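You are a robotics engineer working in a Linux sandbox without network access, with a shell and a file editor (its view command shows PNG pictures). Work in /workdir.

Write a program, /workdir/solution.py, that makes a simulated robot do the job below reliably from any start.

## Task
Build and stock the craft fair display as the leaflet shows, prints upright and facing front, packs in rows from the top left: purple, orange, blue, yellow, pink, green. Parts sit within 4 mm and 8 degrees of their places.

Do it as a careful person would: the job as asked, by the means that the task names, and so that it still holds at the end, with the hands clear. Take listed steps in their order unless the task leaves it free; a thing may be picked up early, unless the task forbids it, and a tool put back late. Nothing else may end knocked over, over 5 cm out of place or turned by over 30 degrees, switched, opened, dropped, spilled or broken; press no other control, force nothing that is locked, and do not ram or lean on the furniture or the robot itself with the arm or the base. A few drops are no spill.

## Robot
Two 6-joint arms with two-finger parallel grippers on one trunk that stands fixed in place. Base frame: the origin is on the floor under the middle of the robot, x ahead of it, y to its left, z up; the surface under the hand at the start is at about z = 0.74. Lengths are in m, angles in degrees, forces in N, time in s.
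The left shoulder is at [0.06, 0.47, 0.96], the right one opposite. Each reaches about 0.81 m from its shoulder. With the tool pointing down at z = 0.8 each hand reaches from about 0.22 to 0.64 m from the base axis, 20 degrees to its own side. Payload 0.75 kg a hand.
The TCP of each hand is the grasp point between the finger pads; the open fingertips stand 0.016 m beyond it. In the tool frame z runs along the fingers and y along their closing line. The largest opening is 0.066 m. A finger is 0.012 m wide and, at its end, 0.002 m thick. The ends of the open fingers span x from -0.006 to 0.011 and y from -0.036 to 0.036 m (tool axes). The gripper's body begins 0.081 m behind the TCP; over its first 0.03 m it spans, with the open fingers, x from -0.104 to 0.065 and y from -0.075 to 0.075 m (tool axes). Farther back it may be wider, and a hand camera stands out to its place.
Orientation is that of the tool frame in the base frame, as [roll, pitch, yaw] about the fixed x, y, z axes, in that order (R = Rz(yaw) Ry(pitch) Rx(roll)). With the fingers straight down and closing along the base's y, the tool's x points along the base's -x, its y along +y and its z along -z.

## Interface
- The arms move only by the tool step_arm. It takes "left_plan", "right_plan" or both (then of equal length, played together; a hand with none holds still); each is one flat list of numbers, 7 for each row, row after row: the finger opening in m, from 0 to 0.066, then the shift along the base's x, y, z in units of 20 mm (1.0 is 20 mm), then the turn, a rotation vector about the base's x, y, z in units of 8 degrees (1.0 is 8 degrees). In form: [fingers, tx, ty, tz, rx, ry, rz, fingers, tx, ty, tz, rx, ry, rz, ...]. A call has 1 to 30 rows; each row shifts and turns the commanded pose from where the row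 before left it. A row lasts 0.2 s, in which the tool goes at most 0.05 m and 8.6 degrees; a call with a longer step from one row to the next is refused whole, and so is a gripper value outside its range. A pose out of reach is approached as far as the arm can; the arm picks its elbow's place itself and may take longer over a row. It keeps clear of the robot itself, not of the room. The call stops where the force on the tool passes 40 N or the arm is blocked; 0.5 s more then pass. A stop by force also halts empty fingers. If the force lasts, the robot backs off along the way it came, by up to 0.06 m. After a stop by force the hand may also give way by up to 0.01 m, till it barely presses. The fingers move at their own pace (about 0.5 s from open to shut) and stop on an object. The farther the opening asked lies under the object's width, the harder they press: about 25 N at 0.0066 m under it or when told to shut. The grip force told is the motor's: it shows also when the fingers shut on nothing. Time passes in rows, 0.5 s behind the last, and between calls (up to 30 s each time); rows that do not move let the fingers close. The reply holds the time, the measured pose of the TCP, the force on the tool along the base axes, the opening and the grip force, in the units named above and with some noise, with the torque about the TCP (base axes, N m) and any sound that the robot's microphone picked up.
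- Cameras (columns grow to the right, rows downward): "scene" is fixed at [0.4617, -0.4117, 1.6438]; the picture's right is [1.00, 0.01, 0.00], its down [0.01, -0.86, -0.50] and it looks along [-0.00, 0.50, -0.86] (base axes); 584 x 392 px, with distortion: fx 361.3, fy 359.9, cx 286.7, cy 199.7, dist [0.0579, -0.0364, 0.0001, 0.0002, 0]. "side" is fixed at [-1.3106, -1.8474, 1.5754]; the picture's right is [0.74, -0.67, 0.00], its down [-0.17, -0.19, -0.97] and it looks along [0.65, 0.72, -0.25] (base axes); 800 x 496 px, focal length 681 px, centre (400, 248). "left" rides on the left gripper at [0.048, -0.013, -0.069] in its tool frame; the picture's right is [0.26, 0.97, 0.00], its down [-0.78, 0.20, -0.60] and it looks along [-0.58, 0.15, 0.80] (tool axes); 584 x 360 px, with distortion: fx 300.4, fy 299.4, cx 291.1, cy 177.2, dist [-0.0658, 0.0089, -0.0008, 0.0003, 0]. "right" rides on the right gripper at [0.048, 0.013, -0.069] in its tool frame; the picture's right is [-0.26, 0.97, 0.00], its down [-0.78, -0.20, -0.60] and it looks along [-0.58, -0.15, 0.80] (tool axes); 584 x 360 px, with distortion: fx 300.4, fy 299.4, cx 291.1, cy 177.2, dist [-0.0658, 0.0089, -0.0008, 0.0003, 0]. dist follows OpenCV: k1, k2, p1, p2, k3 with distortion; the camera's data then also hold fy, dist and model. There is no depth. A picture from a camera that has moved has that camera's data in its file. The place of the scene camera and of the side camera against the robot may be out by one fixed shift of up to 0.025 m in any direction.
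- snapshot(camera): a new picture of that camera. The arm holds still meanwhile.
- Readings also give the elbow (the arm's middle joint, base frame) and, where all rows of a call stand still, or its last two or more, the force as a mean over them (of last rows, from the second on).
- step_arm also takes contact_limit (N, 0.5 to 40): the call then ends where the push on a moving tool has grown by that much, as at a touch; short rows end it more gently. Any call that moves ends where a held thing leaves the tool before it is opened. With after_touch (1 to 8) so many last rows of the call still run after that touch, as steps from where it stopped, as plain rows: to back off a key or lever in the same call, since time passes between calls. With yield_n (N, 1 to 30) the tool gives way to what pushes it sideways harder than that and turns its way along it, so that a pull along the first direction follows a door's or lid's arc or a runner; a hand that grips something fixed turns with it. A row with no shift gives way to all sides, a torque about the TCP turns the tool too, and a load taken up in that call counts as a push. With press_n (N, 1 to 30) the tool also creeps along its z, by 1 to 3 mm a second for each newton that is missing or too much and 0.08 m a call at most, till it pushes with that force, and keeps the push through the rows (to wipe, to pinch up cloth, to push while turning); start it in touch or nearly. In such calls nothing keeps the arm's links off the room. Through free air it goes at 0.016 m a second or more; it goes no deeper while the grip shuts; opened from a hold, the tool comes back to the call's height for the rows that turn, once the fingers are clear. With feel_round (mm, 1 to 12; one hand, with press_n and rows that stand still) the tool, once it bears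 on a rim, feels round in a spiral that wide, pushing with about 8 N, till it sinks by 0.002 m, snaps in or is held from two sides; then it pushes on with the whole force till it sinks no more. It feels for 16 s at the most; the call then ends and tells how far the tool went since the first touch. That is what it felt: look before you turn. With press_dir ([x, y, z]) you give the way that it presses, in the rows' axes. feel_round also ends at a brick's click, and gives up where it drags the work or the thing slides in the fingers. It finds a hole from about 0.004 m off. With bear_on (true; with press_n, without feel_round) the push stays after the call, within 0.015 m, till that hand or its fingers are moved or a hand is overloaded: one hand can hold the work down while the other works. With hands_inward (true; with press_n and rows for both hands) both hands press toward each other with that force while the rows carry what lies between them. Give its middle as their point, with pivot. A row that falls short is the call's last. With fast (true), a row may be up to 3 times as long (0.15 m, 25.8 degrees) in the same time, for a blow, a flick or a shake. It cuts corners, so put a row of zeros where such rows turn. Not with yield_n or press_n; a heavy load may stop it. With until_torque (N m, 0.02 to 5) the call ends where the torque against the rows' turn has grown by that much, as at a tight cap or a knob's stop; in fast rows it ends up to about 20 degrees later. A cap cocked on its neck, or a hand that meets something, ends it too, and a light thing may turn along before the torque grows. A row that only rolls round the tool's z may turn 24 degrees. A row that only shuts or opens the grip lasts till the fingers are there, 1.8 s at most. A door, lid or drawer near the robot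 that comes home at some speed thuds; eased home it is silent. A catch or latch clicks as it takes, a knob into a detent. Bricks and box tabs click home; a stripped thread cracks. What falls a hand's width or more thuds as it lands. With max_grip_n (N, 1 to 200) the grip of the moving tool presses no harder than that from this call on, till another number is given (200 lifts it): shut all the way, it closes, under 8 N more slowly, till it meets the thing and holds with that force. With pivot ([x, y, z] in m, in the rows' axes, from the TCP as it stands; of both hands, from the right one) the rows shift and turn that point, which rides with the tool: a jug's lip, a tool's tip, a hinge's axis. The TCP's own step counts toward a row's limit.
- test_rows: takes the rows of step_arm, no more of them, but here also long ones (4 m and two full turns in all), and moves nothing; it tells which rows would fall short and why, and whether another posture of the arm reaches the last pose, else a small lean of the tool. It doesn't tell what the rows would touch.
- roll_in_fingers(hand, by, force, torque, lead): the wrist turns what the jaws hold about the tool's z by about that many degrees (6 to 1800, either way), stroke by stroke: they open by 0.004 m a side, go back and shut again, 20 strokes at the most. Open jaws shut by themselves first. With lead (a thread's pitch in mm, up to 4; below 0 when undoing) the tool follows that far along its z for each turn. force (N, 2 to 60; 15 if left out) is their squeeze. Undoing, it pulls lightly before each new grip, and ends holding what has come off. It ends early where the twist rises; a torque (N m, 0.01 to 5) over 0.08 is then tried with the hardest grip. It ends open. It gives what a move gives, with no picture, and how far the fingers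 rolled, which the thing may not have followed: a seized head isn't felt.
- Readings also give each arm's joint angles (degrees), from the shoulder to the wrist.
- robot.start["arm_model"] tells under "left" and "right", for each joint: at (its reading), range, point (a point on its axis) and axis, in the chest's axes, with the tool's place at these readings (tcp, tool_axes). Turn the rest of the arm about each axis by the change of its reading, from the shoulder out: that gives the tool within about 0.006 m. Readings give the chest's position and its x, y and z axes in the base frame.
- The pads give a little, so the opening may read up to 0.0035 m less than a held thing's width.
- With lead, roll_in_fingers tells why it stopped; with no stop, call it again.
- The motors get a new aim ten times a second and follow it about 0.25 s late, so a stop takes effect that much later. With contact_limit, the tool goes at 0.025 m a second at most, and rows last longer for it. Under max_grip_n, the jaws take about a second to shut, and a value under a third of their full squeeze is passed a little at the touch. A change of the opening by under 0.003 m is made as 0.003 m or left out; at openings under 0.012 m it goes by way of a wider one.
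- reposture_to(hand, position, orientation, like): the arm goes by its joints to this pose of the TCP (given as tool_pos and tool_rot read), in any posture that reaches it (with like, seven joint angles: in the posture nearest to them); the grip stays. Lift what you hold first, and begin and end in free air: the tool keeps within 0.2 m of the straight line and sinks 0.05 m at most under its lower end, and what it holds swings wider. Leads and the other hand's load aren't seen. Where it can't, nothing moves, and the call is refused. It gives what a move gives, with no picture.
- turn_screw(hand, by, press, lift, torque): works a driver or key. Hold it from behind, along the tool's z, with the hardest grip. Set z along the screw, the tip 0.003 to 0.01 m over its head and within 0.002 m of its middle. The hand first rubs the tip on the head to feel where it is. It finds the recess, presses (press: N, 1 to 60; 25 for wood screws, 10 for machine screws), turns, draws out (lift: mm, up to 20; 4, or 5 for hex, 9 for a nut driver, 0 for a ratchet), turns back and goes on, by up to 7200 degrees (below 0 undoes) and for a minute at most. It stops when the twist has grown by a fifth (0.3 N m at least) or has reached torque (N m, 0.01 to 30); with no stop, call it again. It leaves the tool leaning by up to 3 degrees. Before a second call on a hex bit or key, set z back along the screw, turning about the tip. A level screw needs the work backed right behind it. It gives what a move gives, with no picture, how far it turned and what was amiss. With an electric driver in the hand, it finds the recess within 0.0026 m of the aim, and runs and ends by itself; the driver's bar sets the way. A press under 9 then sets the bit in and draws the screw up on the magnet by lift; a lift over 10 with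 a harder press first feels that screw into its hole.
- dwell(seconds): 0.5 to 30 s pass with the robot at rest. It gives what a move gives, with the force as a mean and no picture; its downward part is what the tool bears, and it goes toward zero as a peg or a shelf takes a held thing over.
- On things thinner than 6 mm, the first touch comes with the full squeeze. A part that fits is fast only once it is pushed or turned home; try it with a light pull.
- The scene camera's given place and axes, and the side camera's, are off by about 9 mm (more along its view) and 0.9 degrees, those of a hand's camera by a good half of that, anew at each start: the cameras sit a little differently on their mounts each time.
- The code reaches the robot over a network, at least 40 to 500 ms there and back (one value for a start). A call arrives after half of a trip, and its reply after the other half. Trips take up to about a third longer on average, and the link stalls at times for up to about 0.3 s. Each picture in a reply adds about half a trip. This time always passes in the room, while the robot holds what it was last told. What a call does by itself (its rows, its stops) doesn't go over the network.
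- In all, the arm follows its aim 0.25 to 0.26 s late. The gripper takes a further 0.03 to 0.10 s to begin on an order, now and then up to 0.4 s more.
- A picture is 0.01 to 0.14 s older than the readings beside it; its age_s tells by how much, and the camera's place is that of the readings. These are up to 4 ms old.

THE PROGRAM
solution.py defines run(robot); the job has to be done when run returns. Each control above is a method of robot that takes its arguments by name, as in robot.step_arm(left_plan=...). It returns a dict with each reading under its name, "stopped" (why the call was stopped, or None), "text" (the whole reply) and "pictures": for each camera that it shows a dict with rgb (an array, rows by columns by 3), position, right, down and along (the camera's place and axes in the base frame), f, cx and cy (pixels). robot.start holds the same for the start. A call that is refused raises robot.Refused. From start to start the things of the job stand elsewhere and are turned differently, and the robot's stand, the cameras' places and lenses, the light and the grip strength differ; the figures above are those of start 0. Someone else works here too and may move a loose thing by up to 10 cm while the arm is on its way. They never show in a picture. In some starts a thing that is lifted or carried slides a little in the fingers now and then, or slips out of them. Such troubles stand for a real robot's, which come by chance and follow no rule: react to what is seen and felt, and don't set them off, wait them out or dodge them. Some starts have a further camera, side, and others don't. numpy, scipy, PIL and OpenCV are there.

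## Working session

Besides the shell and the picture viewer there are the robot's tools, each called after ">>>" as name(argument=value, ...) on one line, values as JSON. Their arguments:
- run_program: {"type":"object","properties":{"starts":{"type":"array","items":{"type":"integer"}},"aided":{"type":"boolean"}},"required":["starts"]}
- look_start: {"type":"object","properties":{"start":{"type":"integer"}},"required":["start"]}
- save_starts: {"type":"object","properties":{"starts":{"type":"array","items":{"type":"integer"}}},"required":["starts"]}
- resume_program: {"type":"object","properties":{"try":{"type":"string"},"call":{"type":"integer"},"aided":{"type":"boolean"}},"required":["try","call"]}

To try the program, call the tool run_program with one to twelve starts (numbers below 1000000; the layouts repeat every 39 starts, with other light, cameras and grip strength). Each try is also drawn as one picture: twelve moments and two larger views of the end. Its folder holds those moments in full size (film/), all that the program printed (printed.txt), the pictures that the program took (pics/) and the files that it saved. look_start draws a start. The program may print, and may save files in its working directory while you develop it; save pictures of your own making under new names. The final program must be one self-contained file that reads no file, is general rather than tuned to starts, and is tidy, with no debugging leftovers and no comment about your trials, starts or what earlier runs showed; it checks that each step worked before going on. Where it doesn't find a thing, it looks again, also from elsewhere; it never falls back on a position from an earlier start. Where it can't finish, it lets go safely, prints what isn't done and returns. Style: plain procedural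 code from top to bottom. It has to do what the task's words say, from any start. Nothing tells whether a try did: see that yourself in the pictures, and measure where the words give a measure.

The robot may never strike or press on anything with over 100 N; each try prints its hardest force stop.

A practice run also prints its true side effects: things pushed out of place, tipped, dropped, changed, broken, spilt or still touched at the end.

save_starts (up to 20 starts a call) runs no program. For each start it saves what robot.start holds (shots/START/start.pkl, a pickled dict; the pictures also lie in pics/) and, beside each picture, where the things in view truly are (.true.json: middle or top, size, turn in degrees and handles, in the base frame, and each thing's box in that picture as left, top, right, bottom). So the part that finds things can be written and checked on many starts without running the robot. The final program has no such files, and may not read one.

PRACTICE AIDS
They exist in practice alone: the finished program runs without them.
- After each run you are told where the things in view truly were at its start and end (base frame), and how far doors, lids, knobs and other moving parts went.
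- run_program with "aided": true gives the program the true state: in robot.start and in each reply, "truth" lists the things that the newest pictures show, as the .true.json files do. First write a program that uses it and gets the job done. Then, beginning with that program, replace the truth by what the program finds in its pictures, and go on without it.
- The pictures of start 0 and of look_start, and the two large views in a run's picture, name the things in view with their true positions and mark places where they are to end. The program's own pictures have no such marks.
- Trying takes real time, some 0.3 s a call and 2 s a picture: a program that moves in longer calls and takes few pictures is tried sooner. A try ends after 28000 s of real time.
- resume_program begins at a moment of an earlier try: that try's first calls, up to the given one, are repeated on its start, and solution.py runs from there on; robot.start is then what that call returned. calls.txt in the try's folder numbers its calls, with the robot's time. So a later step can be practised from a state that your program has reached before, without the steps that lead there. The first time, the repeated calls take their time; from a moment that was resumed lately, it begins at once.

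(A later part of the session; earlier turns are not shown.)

>>> run_program(starts=[63,64,65,68,69,70], aided=true)

```text
start 63: the program ran to its end; ended at 1771 s after 507 calls; force stops 0; side effects: none; picture: runs/028_start63/film.png
truly, at the start (base frame, m): stepped side middle [0.511, -0.149, 0.831], turned -90.0 degrees; stepped side middle [0.511, -0.197, 0.831], turned -90.0 degrees; slotted shelf middle [0.33, 0.367, 0.759], turned 106.0 degrees; slotted shelf middle [0.622, 0.442, 0.759], turned 88.0 degrees; slotted shelf middle [0.528, 0.354, 0.759], turned -102.0 degrees; navy sign middle [0.58, 0.366, 0.782], turned -90.0 degrees; pink sticker pack middle [0.57, -0.259, 0.781], turned -90.0 degrees; green sticker pack middle [0.38, -0.337, 0.781], turned -90.0 degrees; blue sticker pack middle [0.57, -0.337, 0.781], turned -90.0 degrees; yellow sticker pack middle [0.475, -0.259, 0.781], turned -90.0 degrees; purple sticker pack middle [0.38, -0.259, 0.781], turned -90.0 degrees; orange sticker pack middle [0.475, -0.337, 0.781], turned -90.0 degrees; price tag middle [0.365, 0.186, 0.78], turned -90.0 degrees; purple tester spray middle [0.318, -0.12, 0.799], turned 71.0 degrees; display board middle [0.465, 0.056, 0.752], turned -90.0 degrees; display base middle [0.495, 0.056, 0.755], turned -90.0 degrees
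truly, at the end (base frame, m): stepped side middle [0.495, -0.029, 0.831], turned -90.0 degrees; stepped side middle [0.496, 0.141, 0.831], turned -90.0 degrees; slotted shelf middle [0.448, 0.056, 0.78], turned 90.0 degrees; slotted shelf middle [0.523, 0.055, 0.828], turned 90.0 degrees; slotted shelf middle [0.486, 0.056, 0.804], turned 90.0 degrees; navy sign middle [0.555, 0.056, 0.908], turned -90.0 degrees; pink sticker pack middle [0.57, -0.259, 0.781], turned -90.0 degrees; green sticker pack middle [0.38, -0.337, 0.781], turned -90.0 degrees; blue sticker pack middle [0.57, -0.337, 0.781], turned -90.0 degrees; yellow sticker pack middle [0.475, -0.259, 0.781], turned -90.0 degrees; purple sticker pack middle [0.523, 0.095, 0.856], turned -90.0 degrees; orange sticker pack middle [0.527, -0.196, 0.792], turned 9.0 degrees; price tag middle [0.365, 0.186, 0.78], turned -90.0 degrees; purple tester spray middle [0.318, -0.12, 0.799], turned 71.0 degrees
middle shelf: the shelf 1 has slipped out
orange pack: the pack 4 has slipped out
orange pack: the part is not found
orange pack: the part is not found
orange pack: the part is not found
orange pack: the part is not found
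orange pack: the part is not found
orange pack: the part is not found
Not done: orange pack, blue pack, yellow pack, pink pack, green pack, tester spray, price tag
sim 1770 s, real 2884 s, cpu 744 s, from 07:22:29, calls 505, done 7

start 64: the program ran to its end; ended at 1003 s after 490 calls; force stops 0; side effects: none; picture: runs/028_start64/film.png
truly, at the start (base frame, m): stepped side middle [0.461, -0.149, 0.831], turned -90.0 degrees; stepped side middle [0.461, -0.197, 0.831], turned -90.0 degrees; slotted shelf middle [0.31, 0.425, 0.759], turned -106.0 degrees; slotted shelf middle [0.385, 0.368, 0.759], turned -90.0 degrees; slotted shelf middle [0.44, 0.366, 0.759], turned -92.0 degrees; navy sign middle [0.53, 0.366, 0.782], turned -90.0 degrees; pink sticker pack middle [0.52, -0.259, 0.781], turned -90.0 degrees; green sticker pack middle [0.33, -0.337, 0.781], turned -90.0 degrees; blue sticker pack middle [0.52, -0.337, 0.781], turned -90.0 degrees; yellow sticker pack middle [0.425, -0.259, 0.781], turned -90.0 degrees; purple sticker pack middle [0.33, -0.259, 0.781], turned -90.0 degrees; orange sticker pack middle [0.425, -0.337, 0.781], turned -90.0 degrees; price tag middle [0.315, 0.186, 0.78], turned -90.0 degrees; purple tester spray middle [0.382, -0.273, 0.799], turned 52.0 degrees; display base middle [0.445, 0.056, 0.755], turned -90.0 degrees; display board middle [0.415, 0.056, 0.752], turned -90.0 degrees
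truly, at the end (base frame, m): stepped side middle [0.446, 0.141, 0.831], turned -90.0 degrees; stepped side middle [0.446, -0.029, 0.831], turned -90.0 degrees; slotted shelf middle [0.474, 0.055, 0.828], turned -90.0 degrees; slotted shelf middle [0.436, 0.056, 0.804], turned 90.0 degrees; slotted shelf middle [0.398, 0.056, 0.78], turned -90.0 degrees; navy sign middle [0.506, 0.056, 0.908], turned -90.0 degrees; pink sticker pack middle [0.399, 0.096, 0.808], turned -90.0 degrees; green sticker pack middle [0.399, 0.016, 0.808], turned -90.0 degrees; blue sticker pack middle [0.436, 0.095, 0.832], turned -90.0 degrees; yellow sticker pack middle [0.437, 0.016, 0.832], turned -90.0 degrees; purple sticker pack middle [0.475, 0.096, 0.856], turned -89.0 degrees; orange sticker pack middle [0.475, 0.014, 0.856], turned -90.0 degrees; price tag middle [0.397, 0.197, 0.78], turned -90.0 degrees; purple tester spray middle [0.404, -0.093, 0.803], turned -90.0 degrees
top shelf: the shelf 2 has slipped out
blue pack: the pack 6 has slipped out
blue pack: the pack 6 is not seen where it was
tester spray: the spray has slipped out
The display is built and stocked.
sim 1003 s, real 1764 s, cpu 257 s, from 07:22:28, calls 487, done 14

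start 65: the program ran to its end; ended at 982 s after 407 calls; force stops 0; side effects: none; picture: runs/028_start65/film.png
truly, at the start (base frame, m): stepped side middle [0.561, -0.149, 0.831], turned -90.0 degrees; stepped side middle [0.561, -0.197, 0.831], turned -90.0 degrees; slotted shelf middle [0.405, 0.421, 0.759], turned 111.0 degrees; slotted shelf middle [0.485, 0.368, 0.759], turned -90.0 degrees; slotted shelf middle [0.522, 0.438, 0.759], turned 89.0 degrees; navy sign middle [0.63, 0.366, 0.782], turned -90.0 degrees; pink sticker pack middle [0.62, -0.259, 0.781], turned -90.0 degrees; green sticker pack middle [0.43, -0.337, 0.781], turned -90.0 degrees; blue sticker pack middle [0.62, -0.337, 0.781], turned -90.0 degrees; yellow sticker pack middle [0.525, -0.259, 0.781], turned -90.0 degrees; purple sticker pack middle [0.43, -0.259, 0.781], turned -90.0 degrees; orange sticker pack middle [0.525, -0.337, 0.781], turned -90.0 degrees; price tag middle [0.415, 0.186, 0.78], turned -90.0 degrees; purple tester spray middle [0.366, -0.274, 0.799], turned 97.0 degrees; display board middle [0.515, 0.056, 0.752], turned -90.0 degrees; display base middle [0.545, 0.056, 0.755], turned -90.0 degrees
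truly, at the end (base frame, m): stepped side middle [0.546, -0.029, 0.831], turned -90.0 degrees; stepped side middle [0.546, 0.141, 0.831], turned -90.0 degrees; slotted shelf middle [0.497, 0.056, 0.78], turned 90.0 degrees; slotted shelf middle [0.573, 0.056, 0.828], turned 90.0 degrees; slotted shelf middle [0.535, 0.055, 0.804], turned 90.0 degrees; navy sign middle [0.606, 0.056, 0.908], turned -90.0 degrees; pink sticker pack middle [0.62, -0.258, 0.781], turned -90.0 degrees; green sticker pack middle [0.43, -0.337, 0.781], turned -90.0 degrees; blue sticker pack middle [0.621, -0.336, 0.787], turned -90.0 degrees; yellow sticker pack middle [0.525, -0.259, 0.781], turned -90.0 degrees; purple sticker pack middle [0.574, 0.095, 0.856], turned -90.0 degrees; orange sticker pack middle [0.573, 0.015, 0.856], turned -90.0 degrees; price tag middle [0.415, 0.186, 0.78], turned -90.0 degrees; purple tester spray middle [0.366, -0.274, 0.799], turned 97.0 degrees
top shelf: the shelf 1 has slipped out
blue pack: the pack 6 has slipped out
blue pack: the pack 6 is not seen where it was
blue pack: the grip on the pack 6 has missed
blue pack: the grip on the pack 6 has missed
blue pack: the part is not found
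blue pack: no way to take the part
blue pack: no way to take the part
Not done: blue pack, yellow pack, pink pack, green pack, tester spray, price tag
sim 982 s, real 1607 s, cpu 291 s, from 07:22:52, calls 405, done 8

start 68: the program ran to its end; ended at 502 s after 227 calls; force stops 0; side effects: none; picture: runs/028_start68/film.png
truly, at the start (base frame, m): stepped side middle [0.511, -0.099, 0.831], turned -90.0 degrees; stepped side middle [0.511, -0.147, 0.831], turned -90.0 degrees; slotted shelf middle [0.338, 0.389, 0.759], turned -120.0 degrees; slotted shelf middle [0.5, 0.468, 0.759], turned -118.0 degrees; slotted shelf middle [0.623, 0.249, 0.759], turned -97.0 degrees; navy sign middle [0.58, 0.416, 0.782], turned -90.0 degrees; pink sticker pack middle [0.57, -0.209, 0.781], turned -90.0 degrees; green sticker pack middle [0.38, -0.287, 0.781], turned -90.0 degrees; blue sticker pack middle [0.57, -0.287, 0.781], turned -90.0 degrees; yellow sticker pack middle [0.475, -0.209, 0.781], turned -90.0 degrees; purple sticker pack middle [0.38, -0.209, 0.781], turned -90.0 degrees; orange sticker pack middle [0.475, -0.287, 0.781], turned -90.0 degrees; price tag middle [0.365, 0.236, 0.78], turned -90.0 degrees; purple tester spray middle [0.334, -0.097, 0.799], turned 18.0 degrees; display board middle [0.465, 0.106, 0.752], turned -90.0 degrees; display base middle [0.495, 0.106, 0.755], turned -90.0 degrees
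truly, at the end (base frame, m): stepped side middle [0.496, 0.021, 0.831], turned -90.0 degrees; stepped side middle [0.496, 0.191, 0.831], turned -90.0 degrees; slotted shelf middle [0.485, 0.106, 0.804], turned -90.0 degrees; slotted shelf middle [0.447, 0.105, 0.78], turned -90.0 degrees; slotted shelf middle [0.523, 0.107, 0.828], turned -90.0 degrees; navy sign middle [0.572, 0.158, 0.78], turned -90.0 degrees; pink sticker pack middle [0.57, -0.209, 0.781], turned -90.0 degrees; green sticker pack middle [0.38, -0.287, 0.781], turned -90.0 degrees; blue sticker pack middle [0.57, -0.287, 0.781], turned -90.0 degrees; yellow sticker pack middle [0.475, -0.209, 0.781], turned -90.0 degrees; purple sticker pack middle [0.38, -0.209, 0.781], turned -90.0 degrees; orange sticker pack middle [0.475, -0.287, 0.781], turned -90.0 degrees; price tag middle [0.365, 0.236, 0.78], turned -90.0 degrees; purple tester spray middle [0.334, -0.097, 0.799], turned 18.0 degrees
top shelf: the shelf 3 needs another grip
sign: the sign has slipped out
sign: no way to take the part
sign: no way to take the part
sign: no way to take the part
sign: no way to take the part
sign: no way to take the part
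sign: no way to take the part
Not done: sign, purple pack, orange pack, blue pack, yellow pack, pink pack, green pack, tester spray, price tag
sim 502 s, real 889 s, cpu 154 s, from 07:22:29, calls 226, done 5

start 69: the program ran to its end; ended at 1291 s after 560 calls; force stops 0; side effects: none; picture: runs/028_start69/film.png
truly, at the start (base frame, m): stepped side middle [0.511, -0.149, 0.831], turned -90.0 degrees; stepped side middle [0.511, -0.197, 0.831], turned -90.0 degrees; slotted shelf middle [0.493, 0.35, 0.759], turned -98.0 degrees; slotted shelf middle [0.435, 0.368, 0.759], turned -90.0 degrees; slotted shelf middle [0.326, 0.2, 0.759], turned 89.0 degrees; navy sign middle [0.58, 0.366, 0.782], turned -90.0 degrees; pink sticker pack middle [0.57, -0.259, 0.781], turned -90.0 degrees; green sticker pack middle [0.38, -0.337, 0.781], turned -90.0 degrees; blue sticker pack middle [0.57, -0.337, 0.781], turned -90.0 degrees; yellow sticker pack middle [0.475, -0.259, 0.781], turned -90.0 degrees; purple sticker pack middle [0.38, -0.259, 0.781], turned -90.0 degrees; orange sticker pack middle [0.475, -0.337, 0.781], turned -90.0 degrees; price tag middle [0.365, 0.186, 0.78], turned -90.0 degrees; purple tester spray middle [0.327, -0.068, 0.799], turned 20.0 degrees; display base middle [0.495, 0.056, 0.755], turned -90.0 degrees; display board middle [0.465, 0.056, 0.752], turned -90.0 degrees
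truly, at the end (base frame, m): stepped side middle [0.496, 0.141, 0.831], turned -90.0 degrees; stepped side middle [0.496, -0.029, 0.831], turned -90.0 degrees; slotted shelf middle [0.448, 0.056, 0.78], turned -90.0 degrees; slotted shelf middle [0.486, 0.055, 0.804], turned -90.0 degrees; slotted shelf middle [0.524, 0.055, 0.828], turned 90.0 degrees; navy sign middle [0.556, 0.056, 0.908], turned -90.0 degrees; pink sticker pack middle [0.449, 0.095, 0.808], turned -90.0 degrees; green sticker pack middle [0.449, 0.017, 0.808], turned -90.0 degrees; blue sticker pack middle [0.486, 0.095, 0.832], turned -90.0 degrees; yellow sticker pack middle [0.487, 0.015, 0.832], turned -90.0 degrees; purple sticker pack middle [0.525, 0.095, 0.856], turned -90.0 degrees; orange sticker pack middle [0.524, 0.015, 0.856], turned -89.0 degrees; price tag middle [0.445, 0.196, 0.78], turned -90.0 degrees; purple tester spray middle [0.453, -0.094, 0.803], turned -91.0 degrees
sign: the sign has slipped out
sign: the sign is held another way round
sign: the sign is held another way round
yellow pack: the pack 3 has slipped out
yellow pack: the pack 3 has slid too far to be handed over
price tag: stopped: DEV DROP
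The display is built and stocked.
sim 1291 s, real 2122 s, cpu 249 s, from 07:22:51, calls 557, done 14

start 70: the program ran to its end; ended at 706 s after 278 calls; force stops 0; side effects: stand purple on the floor; picture: runs/028_start70/film.png
truly, at the start (base frame, m): stepped side middle [0.511, -0.149, 0.831], turned -90.0 degrees; stepped side middle [0.511, -0.197, 0.831], turned -90.0 degrees; slotted shelf middle [0.323, 0.371, 0.759], turned -121.0 degrees; slotted shelf middle [0.435, 0.368, 0.759], turned -90.0 degrees; slotted shelf middle [0.49, 0.366, 0.759], turned -92.0 degrees; navy sign middle [0.58, 0.366, 0.782], turned -90.0 degrees; pink sticker pack middle [0.57, -0.259, 0.781], turned -90.0 degrees; green sticker pack middle [0.38, -0.337, 0.781], turned -90.0 degrees; blue sticker pack middle [0.57, -0.337, 0.781], turned -90.0 degrees; yellow sticker pack middle [0.475, -0.259, 0.781], turned -90.0 degrees; purple sticker pack middle [0.38, -0.259, 0.781], turned -90.0 degrees; orange sticker pack middle [0.475, -0.337, 0.781], turned -90.0 degrees; price tag middle [0.365, 0.186, 0.78], turned -90.0 degrees; purple tester spray middle [0.398, -0.196, 0.799], turned 178.0 degrees; display base middle [0.495, 0.056, 0.755], turned -90.0 degrees; display board middle [0.465, 0.056, 0.752], turned -90.0 degrees
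truly, at the end (base frame, m): stepped side middle [0.496, -0.029, 0.831], turned -90.0 degrees; stepped side middle [0.496, 0.141, 0.831], turned -90.0 degrees; slotted shelf middle [0.524, 0.056, 0.828], turned -90.0 degrees; slotted shelf middle [0.486, 0.055, 0.804], turned -90.0 degrees; slotted shelf middle [0.448, 0.055, 0.78], turned -90.0 degrees; navy sign middle [0.556, 0.057, 0.908], turned -90.0 degrees; pink sticker pack middle [0.57, -0.259, 0.781], turned -90.0 degrees; green sticker pack middle [0.38, -0.337, 0.781], turned -90.0 degrees; blue sticker pack middle [0.57, -0.337, 0.781], turned -90.0 degrees; yellow sticker pack middle [0.475, -0.259, 0.781], turned -90.0 degrees; purple sticker pack middle [0.131, -0.271, 0.002], turned -113.0 degrees; orange sticker pack middle [0.475, -0.337, 0.781], turned -90.0 degrees; price tag middle [0.365, 0.186, 0.78], turned -90.0 degrees; purple tester spray middle [0.398, -0.196, 0.799], turned 178.0 degrees
top shelf: the shelf 3 has slipped out
purple pack: the pack 1 has slipped out
purple pack: stopped: out of reach
purple pack: no way to take the part
purple pack: no way to take the part
purple pack: no way to take the part
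purple pack: no way to take the part
purple pack: no way to take the part
Not done: purple pack, orange pack, blue pack, yellow pack, pink pack, green pack, tester spray, price tag
sim 706 s, real 1183 s, cpu 185 s, from 07:22:28, calls 277, done 6
```

```bash
cd /workdir && cat lg.sh && grep -n -A90 "DO_JOB blue pack" runs/028_start65/log.txt | grep -v " play " | cut -c1-190 | head -90
```

```text
#!/bin/bash
# lg.sh run from to [play]
f=$(ls -d /workdir/runs/$1* | head -1)/log.txt
if [ -z "$4" ]; then awk -v a=$2 -v b=$3 '$1>=a && $1<=b' $f | grep -v "play n" | cut -c1-175; else awk -v a=$2 -v b=$3 '$1>=a && $1<=b' $f | cut -c1-175; fi
368: 549.5 DO_JOB blue pack real 929
369- 549.5 PICK_UP pack 6 right cost 11.9 lean0 sink0 w4 p[  0 -10  53] a[ 0.    0.26 -0.97] c[0.   0.97 0.26] real 930
371- 562.5   look#54 n266 0.2s known 0.95/342 r [-0.7 -0.7  0.4 -0.1 -0.  -0. ]
372- 562.5        pack 6 stored 0.94/52 at [  74.7 -393.     1.9    0.     0.3    0.1] moved [-0.3 -0.  -0.1  0.   0.3  0.1]
379- 572.0 WILL DROP pack 6 ['right', 2, 2.8]
380- 572.0 HAND_OVER lean0 sink0 w4 p[ 0 21 53] a[ 0.   -0.87 -0.5 ] c[ 0.   -0.5   0.87] at [-90. -34. 137.   9.  -4. -12.] real 958
381- 575.8   STOPPED DEV DROP
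384- 575.8 SETBACK in hand_over the pack 6 has slipped out
385- 575.8 SETBACK in do_job the pack 6 has slipped out
386- 575.8 GET_CLEAR  real 965
387- 575.8 TAKE_STOCK
390- 579.8   look#55 n275 0.3s known 0.95/955 l [ 0.3 -0.   0.2 -0.1  0.1 -0. ]
391- 579.8   look#56 n276 0.2s known 0.89/666 r [ 0.3 -0.6  0.3 -0.   0.1 -0.1]
394- 583.7   look#57 n278 0.2s known 0.97/551 l [ 0.2 -0.1 -0.2  0.1  0.  -0. ]
395- 583.7   look#58 n279 0.3s known 0.90/925 r [ 0.3 -0.9  0.2  0.  -0.  -0. ]
398- 588.0   look#59 n281 0.3s known 0.95/1063 l [ 0.2  0.   0.4 -0.   0.1 -0. ]
399- 588.0   look#60 n282 0.2s known 0.91/715 r [ 0.4 -0.4  0.  -0.   0.  -0. ]
400- 588.0 LOOK_ROUND pack 6 real 990
403- 597.5   look#61 n284 0.2s known 0.91/512 l [ 0.3  0.3  0.2 -0.   0.  -0. ]
405- 601.9   look#62 n286 0.2s known 0.90/509 l [-0.3  0.3  0.4 -0.1 -0.  -0.1]
408- 610.8   look#63 n289 0.2s known 0.93/508 r [-0.2 -0.4  0.2  0.  -0.  -0. ]
410- 614.9   look#64 n291 0.2s known 0.95/648 r [ 0.7 -0.4  0.6  0.   0.1 -0.1]
412- 619.0   look#65 n293 0.2s known 0.91/456 r [ 0.6  0.1  0.5  0.   0.  -0. ]
414- 622.1   look#66 n295 0.2s known 0.94/461 r [ 0.1  0.7  0.4  0.   0.  -0. ]
415- 622.1   stock 37s []
416- 622.1         pack 6 loose [  97.5 -400.3   11.7] [  21.    12.1 -179.9]
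417- 622.1         spray loose [-177.8 -336.6   -0.2] [-0.3 -0.2 96.7]
418: 622.1 DO_JOB blue pack real 1065
419- 622.1 PICK_UP pack 6 right cost 12.2 lean0 sink0 w4 p[  0 -10  53] a[ 0.    0.26 -0.97] c[ 0.   -0.97 -0.26] real 1066
421- 659.9   look#67 n298 1.1s known 0.92/265 r [-0.3 -0.7  0.5 -0.1 -0.   0. ]
422- 659.9        pack 6 loose 0.57/70 at [  95.3 -400.5   11.1   29.4  -19.7 -174.7] moved [ 2.2  0.1  0.2  0.8 -1.9 -0.2] [  0. -10.  -6.  -8.  -9. -12.  -8.  -8.]
423- 659.9 SETBACK in pick_up the pack 6 is not seen where it was
424- 659.9 SETBACK in do_job the pack 6 is not seen where it was
425- 659.9 GET_CLEAR  real 1104
426- 659.9 TAKE_STOCK
429- 666.6   look#68 n300 0.2s known 0.93/512 l [ 0.  -0.1  0.2 -0.   0.  -0. ]
430- 666.6   look#69 n301 0.3s known 0.96/699 r [-0.3  0.1 -0.  -0.   0.  -0. ]
433- 670.8   look#70 n303 0.2s known 0.95/465 l [ 0.1 -0.1 -0.4 -0.   0.  -0. ]
434- 670.8   look#71 n304 0.3s known 0.92/862 r [-0.4 -0.  -0.2 -0.   0.  -0.1]
437- 675.9   look#72 n306 0.2s known 0.92/678 l [ 0.  -0.3 -0.  -0.1 -0.   0. ]
438- 675.9   look#73 n307 0.3s known 0.95/870 r [-0.2 -0.3 -0.1  0.  -0.  -0. ]
440- 679.6   look#74 n309 0.2s known 0.93/905 r [-0.2 -0.4 -0.2 -0.  -0.  -0. ]
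441- 679.6   stock 9s []
442- 679.6         pack 6 loose [  97.5 -400.3   11.7] [  21.    12.1 -179.9]
443- 679.6         spray loose [-178.5 -336.9   -0.4] [-0.1  0.2 97. ]
444: 679.6 DO_JOB blue pack real 1141
445- 679.6 PICK_UP pack 6 right cost 12.5 lean0 sink0 w4 p[  0 -10  53] a[ 0.    0.26 -0.97] c[ 0.   -0.97 -0.26] real 1142
447- 689.5   look#75 n311 1.0s known 0.94/202 r [-0.6 -0.6  0.3  0.  -0.   0. ]
448- 689.5        pack 6 loose 0.54/78 at [  97.5 -400.3   11.7   32.2  -18.4 -173.8] moved [0. 0. 0. 0. 0. 0.] [-2. -9. -6. -9. -9. -9. -6. -6.]
452- 696.0 SETBACK in pick_up the grip on the pack 6 has missed
453- 696.0 SETBACK in do_job the grip on the pack 6 has missed
454- 696.0 GET_CLEAR  real 1160
457- 699.2 TAKE_STOCK
460- 705.2   look#76 n318 0.2s known 0.90/444 l [ 0.3 -0.2 -0.2  0.  -0.  -0. ]
461- 705.2   look#77 n319 0.2s known 0.92/672 r [ 0.4 -0.2  0.2  0.  -0.1  0. ]
464- 709.8   look#78 n321 0.3s known 0.90/692 l [0.3 0.5 0.4 0.  0.  0. ]
465- 709.8   look#79 n322 0.3s known 0.93/809 r [ 0.4 -0.2  0.4 -0.1 -0.  -0. ]
466- 709.8   stock 6s []
467- 709.8         pack 6 loose [  97.5 -400.3   11.7] [  21.    12.1 -179.9]
468- 709.8         spray loose [-178.2 -336.6   -0.4] [-0.2  0.1 96.2]
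469: 709.8 DO_JOB blue pack real 1182
470- 709.8 PICK_UP pack 6 right cost 13.8 lean0 sink0 w4 p[  0 -10  53] a[ 0.    0.26 -0.97] c[ 0.   -0.97 -0.26] real 1182
472- 719.5   look#80 n324 1.2s known 0.94/218 r [-0.6 -0.6  0.1 -0.1 -0.  -0. ]
473- 719.5        pack 6 loose 0.54/79 at [  97.5 -400.3   11.7   32.2  -18.4 -173.8] moved [0. 0. 0. 0. 0. 0.] [ -2. -11.  -9. -10.  -9. -12.  -9.  -6.]
478- 727.1 SETBACK in pick_up the grip on the pack 6 has missed
479- 727.1 SETBACK in do_job the grip on the pack 6 has missed
480- 727.1 GET_CLEAR  real 1199
483- 730.4 TAKE_STOCK
486- 735.0   look#81 n332 0.2s known 0.96/523 l [ 0.2  0.1 -0.2 -0.   0.   0. ]
487- 735.0   look#82 n333 0.2s known 0.94/666 r [-0.8 -0.1  0.2 -0.  -0.  -0. ]
488- 735.0        REFUTED pack 6 loose 0.42/90
491- 740.2   look#83 n335 0.2s known 0.94/541 l [-0.   0.1 -0.5 -0.1 -0.   0. ]
492- 740.2   look#84 n336 0.2s known 0.92/755 r [ 0.2 -0.5  0.  -0.   0.  -0. ]
493- 740.2 LOOK_ROUND pack 6 real 1224
496- 747.4   look#85 n338 0.2s known 0.92/410 l [-0.1 -0.1  0.3 -0.1  0.   0. ]
498- 751.1   look#86 n340 0.2s known 0.92/533 l [-0.3  0.   0.1  0.   0.   0.1]
501- 760.7   look#87 n343 0.2s known 0.93/619 r [ 0.3 -0.7  0.1  0.   0.   0. ]
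503- 764.1   look#88 n345 0.2s known 0.95/666 r [ 0.8 -0.3  0.2 -0.  -0.  -0. ]
505- 768.9   look#89 n347 0.2s known 0.88/231 r [-0.   0.6  0.2  0.   0.   0. ]
507- 772.1   look#90 n349 0.2s known 0.83/314 r [-0.1  0.7  0.   0.   0.1 -0. ]
510- 787.8   look#91 n351 0.2s known 0.98/500 l [-0.2  0.  -0.2 -0.  -0.   0. ]
511- 787.8   look#92 n352 0.2s known 0.96/605 r [-0.4  0.6 -0.1  0.   0.  -0. ]
513- 792.9   look#93 n354 0.3s known 0.97/817 l [ 0.1 -0.3 -0.5  0.  -0.   0. ]
515- 798.9   look#94 n356 0.2s known 0.97/555 l [-0.7  0.2 -0.2 -0.1 -0.   0. ]
518- 823.5   look#95 n358 0.2s known 0.97/289 l [ 0.1  0.1 -0.1  0.   0.  -0. ]
519- 823.5   look#96 n359 0.2s known 0.92/794 r [-0.2  0.7 -0.   0.  -0.1  0. ]
521- 837.8   look#97 n362 0.2s known 0.98/613 l [ 0.2 -0.1  0.  -0.  -0.   0. ]
522- 837.8   stock 63s [('pack 6', 'missing', 'blue')]
523- 837.8         spray loose [-177.9 -337.1   -0.1] [ 0.1 -0.1 96.9]
524: 837.8 DO_JOB blue pack real 1397
```

```bash
cd /workdir && grep -A200 "DO_JOB purple pack" runs/028_start70/log.txt | cut -c1-190 | grep -v "look#.*known" | head -110
```

```text
 443.5 DO_JOB purple pack real 801
 443.5 PICK_UP pack 1 right cost 12.9 lean0 sink0 w4 p[  0 -10  53] a[ 0. -0. -1.] c[ 0. -1.  0.] real 801
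 455.8     play n189 r 36 at [-110.4 -324.9  113.8] miss [ 4.6 -3.7 -0.1] dq [-0.18  0.69 -1.02 -1.51  1.05  1.62] w 66.0 F [-0.1  0.   2.5]
 455.8        pack 1 stored 0.97/37 at [-115.2 -315.     2.     0.2   -0.    -0. ] moved [-0.2 -0.   0.   0.2 -0.  -0. ]
 455.8        spray loose 0.87/134 at [ -89.  -251.8   -0.3    0.2    0.1  178. ] moved [-0.2 -0.1 -0.5  0.2  0.1 -0.3]
 458.9     play n191 r 3 at [-113.6 -320.4   92.8] miss [1.7 1.1 1.8] dq [ 0.11  0.12 -0.64 -0.25  0.6   0.3 ] w 15.8 F [0.1 0.3 3.4]
 460.9     play n192 r 4 at [-115.1 -321.3   65.9] miss [0.1 0.1 1.9] dq [ 0.08 -0.25 -0.08 -0.18  0.29  0.08] w 15.8 F [0.8 0.9 2.8]
 462.6     play n193 r 2 at [-115.  -321.3   65.6] miss [ 0.1  0.  -0.3] dq [-0.05  0.02  0.03  0.12 -0.12 -0.23] w 2.9 F [0.6 0.4 5.6]
 464.8     play n194 r 5 at [-116.  -323.    99.6] miss [-1.  -1.7 -2. ] dq [-0.16 -0.01  0.51  0.06 -0.45 -0.25] w 2.9 F [-0.2 -1.3 -4.6]
 464.8 WILL DROP pack 1 ['right', 4, 2.9]
 464.8 HAND_OVER lean0 sink0 w60 p[ 0  0 54] a[1. 0. 0.] c[-0.  0.  1.] at [ -80. -147.  214.   21.  -18.  -15.] real 829
 464.8   SHORT right 2.9
 470.1   STOPPED DEV DROP
 470.1     play n195 l 71 at [ 60.1  63.5 224.6] miss [222.2 204.6 -15.5] dq [-57.23  -9.86 -18.64 164.08 -11.78 171.06] w 15.8 F [ 4.4 -1.5 -1.3]
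 470.1     play n195 r 16 at [-229.  -324.1  156.2] miss [-126.1 -151.7 -111.5] dq [ 0.72 -1.64 22.43 -2.19 23.69 12.22] w 0.0 F [ 2.7  2.7 -2.9]
 470.1 SETBACK in hand_over the pack 1 has slipped out
 470.1 SETBACK in do_job the pack 1 has slipped out
 470.1 GET_CLEAR  real 836
 470.1 TAKE_STOCK
 474.1     play n196 l 7 at [ 37.5 178.6 329.4] miss [ 0.2 -0.1  3.5] dq [-0.08  0.02 -0.63  0.25  0.37 -0.34] w 66.0 F [ 4.1 -2.3 -0.7]
 474.1     play n196 r 13 at [ -41.8 -430.5  293.2] miss [ 0.3 -2.7  0.9] dq [-0.3  -0.12 -0.11 -0.25  0.11 -0.04] w 66.0 F [-9.5  0.7 -1. ]
 480.0     play n199 l 6 at [ 63.5 125.6 254.2] miss [ 0.8  2.3 -4.5] dq [-0.16  0.18  0.41 -0.21 -0.3   0.2 ] w 66.0 F [ 3.2 -0.9  2.5]
 480.0     play n199 r 14 at [-73.9 -78.8 241.2] miss [2.1 2.2 4.4] dq [-0.36 -0.34  0.01  1.03 -0.96 -0.8 ] w 66.0 F [-4.  -5.4 -1. ]
 480.0 LOOK_ROUND pack 1 real 857
 490.0     play n202 l 29 at [-272.1 -180.7  166.5] miss [-2.6  0.7  2.7] dq [ 0.22 -0.58  0.49 -0.21  0.    0.12] w 66.0 F [-4.2  7.7  0. ]
 490.0     play n202 r 13 at [-130.3 -458.7  347.3] miss [-1.8  1.1  0.6] dq [ 0.65  0.46 -0.67 -0.59  1.32  0.58] w 66.0 F [5.5 1.8 2.1]
 494.2     play n204 l 12 at [-392.6 -215.3  167.3] miss [-0.4 -1.   5.3] dq [-0.09 -0.26 -0.38  0.47  0.21 -0.22] w 66.0 F [ 0.5 -5.2 -2.1]
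 498.6     play n206 l 12 at [-277.2 -271.4  195.3] miss [ 3.2  1.  -4. ] dq [-0.17  0.15  0.27 -0.44 -0.38  0.43] w 66.0 F [0.  0.  2.2]
 508.5     play n209 l 20 at [-129.7  347.2  343.4] miss [-1.9 -2.4 -1.4] dq [ 0.48 -0.47  0.73  0.05 -0.56  0.27] w 66.0 F [ 4.2 -1.1  1.8]
 508.5     play n209 r 35 at [-211.2 -234.1  161.4] miss [ 0.9 -2.   0.3] dq [-0.52 -0.89  1.2   0.53 -1.33 -0.62] w 66.0 F [0.8 0.4 2.6]
 513.0     play n211 r 12 at [-349.4 -296.2  163.2] miss [2.4 1.8 1.8] dq [-0.6   0.22 -0.61  0.34  0.34 -1.01] w 66.0 F [ 1.7  3.8 -0.9]
 518.5   TEXT right hand out of reach, approached as far as the arm can: row 18 (row 18: the arm would meet the robot's body; short by 0.006 m and 7.0 degrees)
 518.5     play n213 r 20 at [-326.4 -432.4  169.6] miss [-5.1  3.8 -4.6] dq [-3.12  2.01 -2.08  2.56 -1.83  5.28] w 66.0 F [-0.2  4.4 -1.1]
 518.5 SETBACK in look_round stopped: out of reach
 518.5 GET_CLEAR  real 902
 518.5 TAKE_STOCK
 524.1     play n214 l 6 at [-182.1  308.   224.1] miss [ 1.6 -0.2 -0.5] dq [-0.02  0.46 -0.36 -0.03  0.11 -0.38] w 66.0 F [0.  0.6 2.4]
 524.1     play n214 r 21 at [-295.7 -281.2  231.7] miss [-1.6 -2.7  0.8] dq [-1.15 -2.21  0.9  -1.23 -2.39 -0.63] w 66.0 F [-2.   4.9 -1.7]
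 530.1     play n217 l 12 at [-29.3 367.6 299.2] miss [-0.3  0.7  1.9] dq [-0.04 -0.02 -0.39 -0.12  0.43 -0.16] w 66.0 F [-6.7 -1.2 -1.9]
 530.1     play n217 r 14 at [ -13.6 -338.2  317.6] miss [1.1 1.2 2.3] dq [ 0.28  0.28 -0.54 -0.63  0.49  0.22] w 66.0 F [-4.4 -3.9 -2.6]
 535.3     play n220 r 10 at [-49.  -56.5 262.4] miss [ 1.8 -0.6  0.8] dq [-0.29 -0.15 -0.46  1.49 -0.55 -1.7 ] w 66.0 F [-3.9 -6.8  1. ]
 539.1     play n222 r 5 at [-53.4 -32.7 268.6] miss [-1.1  0.2  2.1] dq [ 0.09 -0.27  0.12 -0.05 -0.05  0.27] w 66.0 F [ 3.6  7.9 -1.9]
 542.7     play n224 r 6 at [  4.2 -92.5 267.9] miss [-0.9 -0.1 -0.2] dq [ 0.08 -0.09  0.04  0.58  0.08 -0.63] w 66.0 F [ 0.4  0.6 -3. ]
 542.7 LOOK_ROUND pack 1 real 933
 557.0     play n227 l 49 at [-192.  -153.9  154.7] miss [ 2.4 -0.1  1.3] dq [-0.15 -0.01 -0.4  -0.25 -0.08  0.15] w 66.0 F [-6.7  8.2  2.1]
 557.0     play n227 r 28 at [-128.  -465.   345.5] miss [ 0.5 -5.2 -1.1] dq [-0.83  0.    0.18 -0.2   0.02  0.57] w 66.0 F [4.9 0.7 2. ]
 561.4     play n229 l 11 at [-343.2 -225.5  184.2] miss [-2.3  1.7 -1.2] dq [ 0.05 -0.31  0.8   0.48 -0.11 -0.21] w 66.0 F [ 1.2 -1.8 -4.1]
 565.3     play n231 l 10 at [-268.3 -279.4  176.6] miss [ 2.   0.9 -1.3] dq [-0.18 -0.01  0.23  0.13 -0.09 -0.2 ] w 66.0 F [ 1.1 -3.2  1.5]
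 575.4     play n234 l 24 at [-127.9  350.2  346.4] miss [-0.3  0.5  1.6] dq [-0.2  -0.12 -0.19  0.18  0.21  0.08] w 66.0 F [ 5.5 -0.4  1.4]
 575.4     play n234 r 36 at [-231.8 -198.3  154.2] miss [ 1.9 -0.6  0.1] dq [ 0.15 -0.55  0.59 -0.82 -1.04  0.52] w 66.0 F [-3.5 -5.9 -0.6]
 579.3     play n236 r 10 at [-316.8 -270.3  159.4] miss [ 2.1 -1.4  0.2] dq [-0.43 -0.08  0.1  -0.1   0.01 -0.34] w 66.0 F [ 2.7  6.5 -2.9]
 583.9     play n238 r 13 at [-304.2 -394.5  170.2] miss [0.5 1.1 1.7] dq [-0.59  0.15 -0.68  0.6   0.36 -1.41] w 66.0 F [1.5 4.1 0.4]
 587.4     play n240 r 8 at [-286.2 -380.4  180. ] miss [ 0.7 -0.2 -0.9] dq [ 0.06  0.75 -0.13 -0.29  0.31  0.32] w 66.0 F [-0.4 -5.  -1.3]
 587.4   stock 30s []
 587.4         pack 1 loose [-160.3 -182.    -4.7] [-90.   -0.5  90. ]
 587.4         spray loose [ -88.8 -251.9   -0.1] [ -0.1   0.1 177.9]
 587.4 DO_JOB purple pack real 1008
 587.4 SETBACK in do_job no way to take the part
 587.4 GET_CLEAR  real 1008
 587.4 TAKE_STOCK
 614.6     play n242 l 6 at [-156.8  338.3  225.8] miss [ 0.3 -1.5 -1.4] dq [ 0.45  0.04  0.15 -0.21 -0.48  0.19] w 66.0 F [ 0.4 -0.2  2. ]
 614.6     play n242 r 9 at [-158.1 -237.7  285.9] miss [-4.3  2.9 -0.8] dq [ 0.93  0.12  0.17 -0.28  0.37  1.  ] w 66.0 F [-1.9 -4.7 -0.7]
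 621.6     play n245 l 18 at [-108.9  283.9  300.2] miss [ 0.7  0.4 -0.1] dq [-0.05  0.11 -0.05  0.04 -0.08 -0.46] w 66.0 F [ 5.6 -0.4  1.1]
 621.6     play n245 r 6 at [ -56.2 -315.   301.8] miss [-1.9  2.2  1.9] dq [ 0.74 -0.08  0.05 -0.93  0.49  1.34] w 66.0 F [-3.5 -3.  -1.1]
 626.6     play n248 r 9 at [ 20.8 -87.8 305. ] miss [ 2.8 -0.2  3.2] dq [ 0.03  0.11 -0.41 -1.32 -0.14  1.04] w 66.0 F [-5.6 -6.7 -2.4]
 626.6   stock 7s []
 626.6         pack 1 loose [-160.3 -182.    -4.7] [-90.   -0.5  90. ]
 626.6         spray loose [ -88.9 -251.9   -1. ] [ -0.   -0.1 178.7]
 626.6 DO_JOB purple pack real 1059
 626.6 SETBACK in do_job no way to take the part
 626.6 GET_CLEAR  real 1059
 626.6 TAKE_STOCK
 636.0     play n250 l 14 at [-164.9  435.1  259.3] miss [ 1.9 -0.5  0.6] dq [-0.3   0.72  0.04  2.15  0.62 -2.72] w 66.0 F [3.9 1.8 0.6]
 636.0     play n250 r 9 at [  37.3 -312.9  339.3] miss [-1.6  2.7  2.4] dq [ 0.37 -0.18 -0.14 -0.05  0.14  0.21] w 66.0 F [7.9 3.8 1.3]
 642.9     play n253 l 18 at [-115.2  124.6  277.7] miss [-0.4  2.9 -0.7] dq [-0.08 -0.33 -0.03 -1.38  0.03  2.1 ] w 66.0 F [-5.1  1.9 -1.2]
 642.9     play n253 r 7 at [ -70.  -308.2  287.6] miss [-2.2 -1.6 -0.7] dq [ 0.05 -0.51  0.73 -0.4  -0.28  0.54] w 66.0 F [4.1 3.8 0.1]
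 649.6     play n256 l 16 at [-207.3  203.8  246. ] miss [2.4 1.  0.1] dq [ 0.05  0.01 -0.11 -0.73 -0.2   0.5 ] w 66.0 F [-3.9  4.2 -2.1]
 649.6     play n256 r 7 at [  25.9 -147.8  275. ] miss [ 1.8 -0.5 -2.8] dq [-0.38  0.25 -0.01  0.75 -0.54 -0.77] w 66.0 F [-4.  -6.9 -0.9]
 649.6   stock 8s []
 649.6         pack 1 loose [-160.3 -182.    -4.7] [-90.   -0.5  90. ]
 649.6         spray loose [ -89.1 -252.1   -0.4] [  0.   -0.1 178.3]
 649.6 DO_JOB purple pack real 1100
 649.6 SETBACK in do_job no way to take the part
 649.6 GET_CLEAR  real 1100
 649.6 TAKE_STOCK
 659.2     play n259 l 8 at [-195.7  294.2  256.2] miss [ 0.5 -0.9  1.4] dq [-0.   -0.23 -0.15  0.09 -0.14  0.16] w 66.0 F [ 5.1 -4.3 -0.1]
 659.2     play n259 r 8 at [-113.5 -116.6  341.7] miss [ 0.5  0.6 -2.7] dq [-0.19  0.48 -0.56  0.66  0.33 -1.41] w 66.0 F [ 1.1  2.5 -3. ]
 664.9     play n262 l 12 at [-152.8  150.4  250.1] miss [-0.3  0.2 -0.4] dq [ 0.16  0.3  -0.3  -0.29  0.5   0.07] w 66.0 F [-6.   4.8 -1.8]
 664.9     play n262 r 7 at [  36.9 -155.4  247.7] miss [ 1.8 -0.3  0.2] dq [-0.16 -0.04  0.1  -0.09 -0.46 -0.03] w 66.0 F [-7.2 -9.4 -0.9]
 664.9   stock 5s []
 664.9         pack 1 loose [-160.3 -182.    -4.7] [-90.   -0.5  90. ]
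 664.9         spray loose [ -89.1 -252.1   -0.5] [  0.1  -0.1 178.8]
 664.9 DO_JOB purple pack real 1125
 664.9 SETBACK in do_job no way to take the part
 664.9 GET_CLEAR  real 1126
 664.9 TAKE_STOCK
 673.1     play n265 l 6 at [-144.   291.7  250.8] miss [ 0.6 -1.3  0.7] dq [ 0.17  0.05 -0.23  0.05 -0.    0.36] w 66.0 F [ 6. -2.  0.]
 673.1     play n265 r 7 at [ -82.  -160.7  263.1] miss [-0.1 -1.2 -0.3] dq [-0.14  0.19 -0.45  0.53  0.64 -0.49] w 66.0 F [ 3.8  8.4 -0.8]
 679.5     play n268 l 6 at [-188.9  158.9  245.4] miss [-1.5  1.1 -2.3] dq [ 0.17 -0.22  0.76 -0.22 -0.51 -0.04] w 66.0 F [-4.2  4.9 -1.1]
 679.5     play n268 r 16 at [ -61.3 -365.3  330.9] miss [1.1 0.1 1.3] dq [-0.26  0.72 -1.32  0.24  1.1  -0.31] w 66.0 F [ 2.2  1.9 -3. ]
 679.5   stock 5s []
 679.5         pack 1 loose [-160.3 -182.    -4.7] [-90.   -0.5  90. ]
 679.5         spray loose [ -88.9 -252.1   -0.3] [  0.2   0.1 178.4]
 679.5 DO_JOB purple pack real 1150
 679.5 SETBACK in do_job no way to take the part
 679.5 GET_CLEAR  real 1150
 679.5 TAKE_STOCK
 688.0     play n271 l 9 at [-208.7  234.1  295. ] miss [ 0.9 -0.2 -0.5] dq [-0.4   0.02 -0.16  0.44 -0.25 -0.09] w 66.0 F [ 3.2 -6.4  0.4]
 688.0     play n271 r 5 at [ -34.4 -396.   284.8] miss [-0.8  0.8  1.7] dq [ 0.05 -0.16 -0.13  0.22  0.19  0.2 ] w 66.0 F [7.4 3.8 2.5]
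 694.4     play n274 l 12 at [-134.9  250.8  313.4] miss [-0.2  0.2 -0.6] dq [ 0.16  0.27 -0.19 -0.31  0.38  0.03] w 66.0 F [-6.5  2.3 -2. ]
```

```bash
cd /workdir && OMP_NUM_THREADS=1 python rl.py 028_start65 '[64,65,66,67]' 2 1.3
```

```text
(no output)
```

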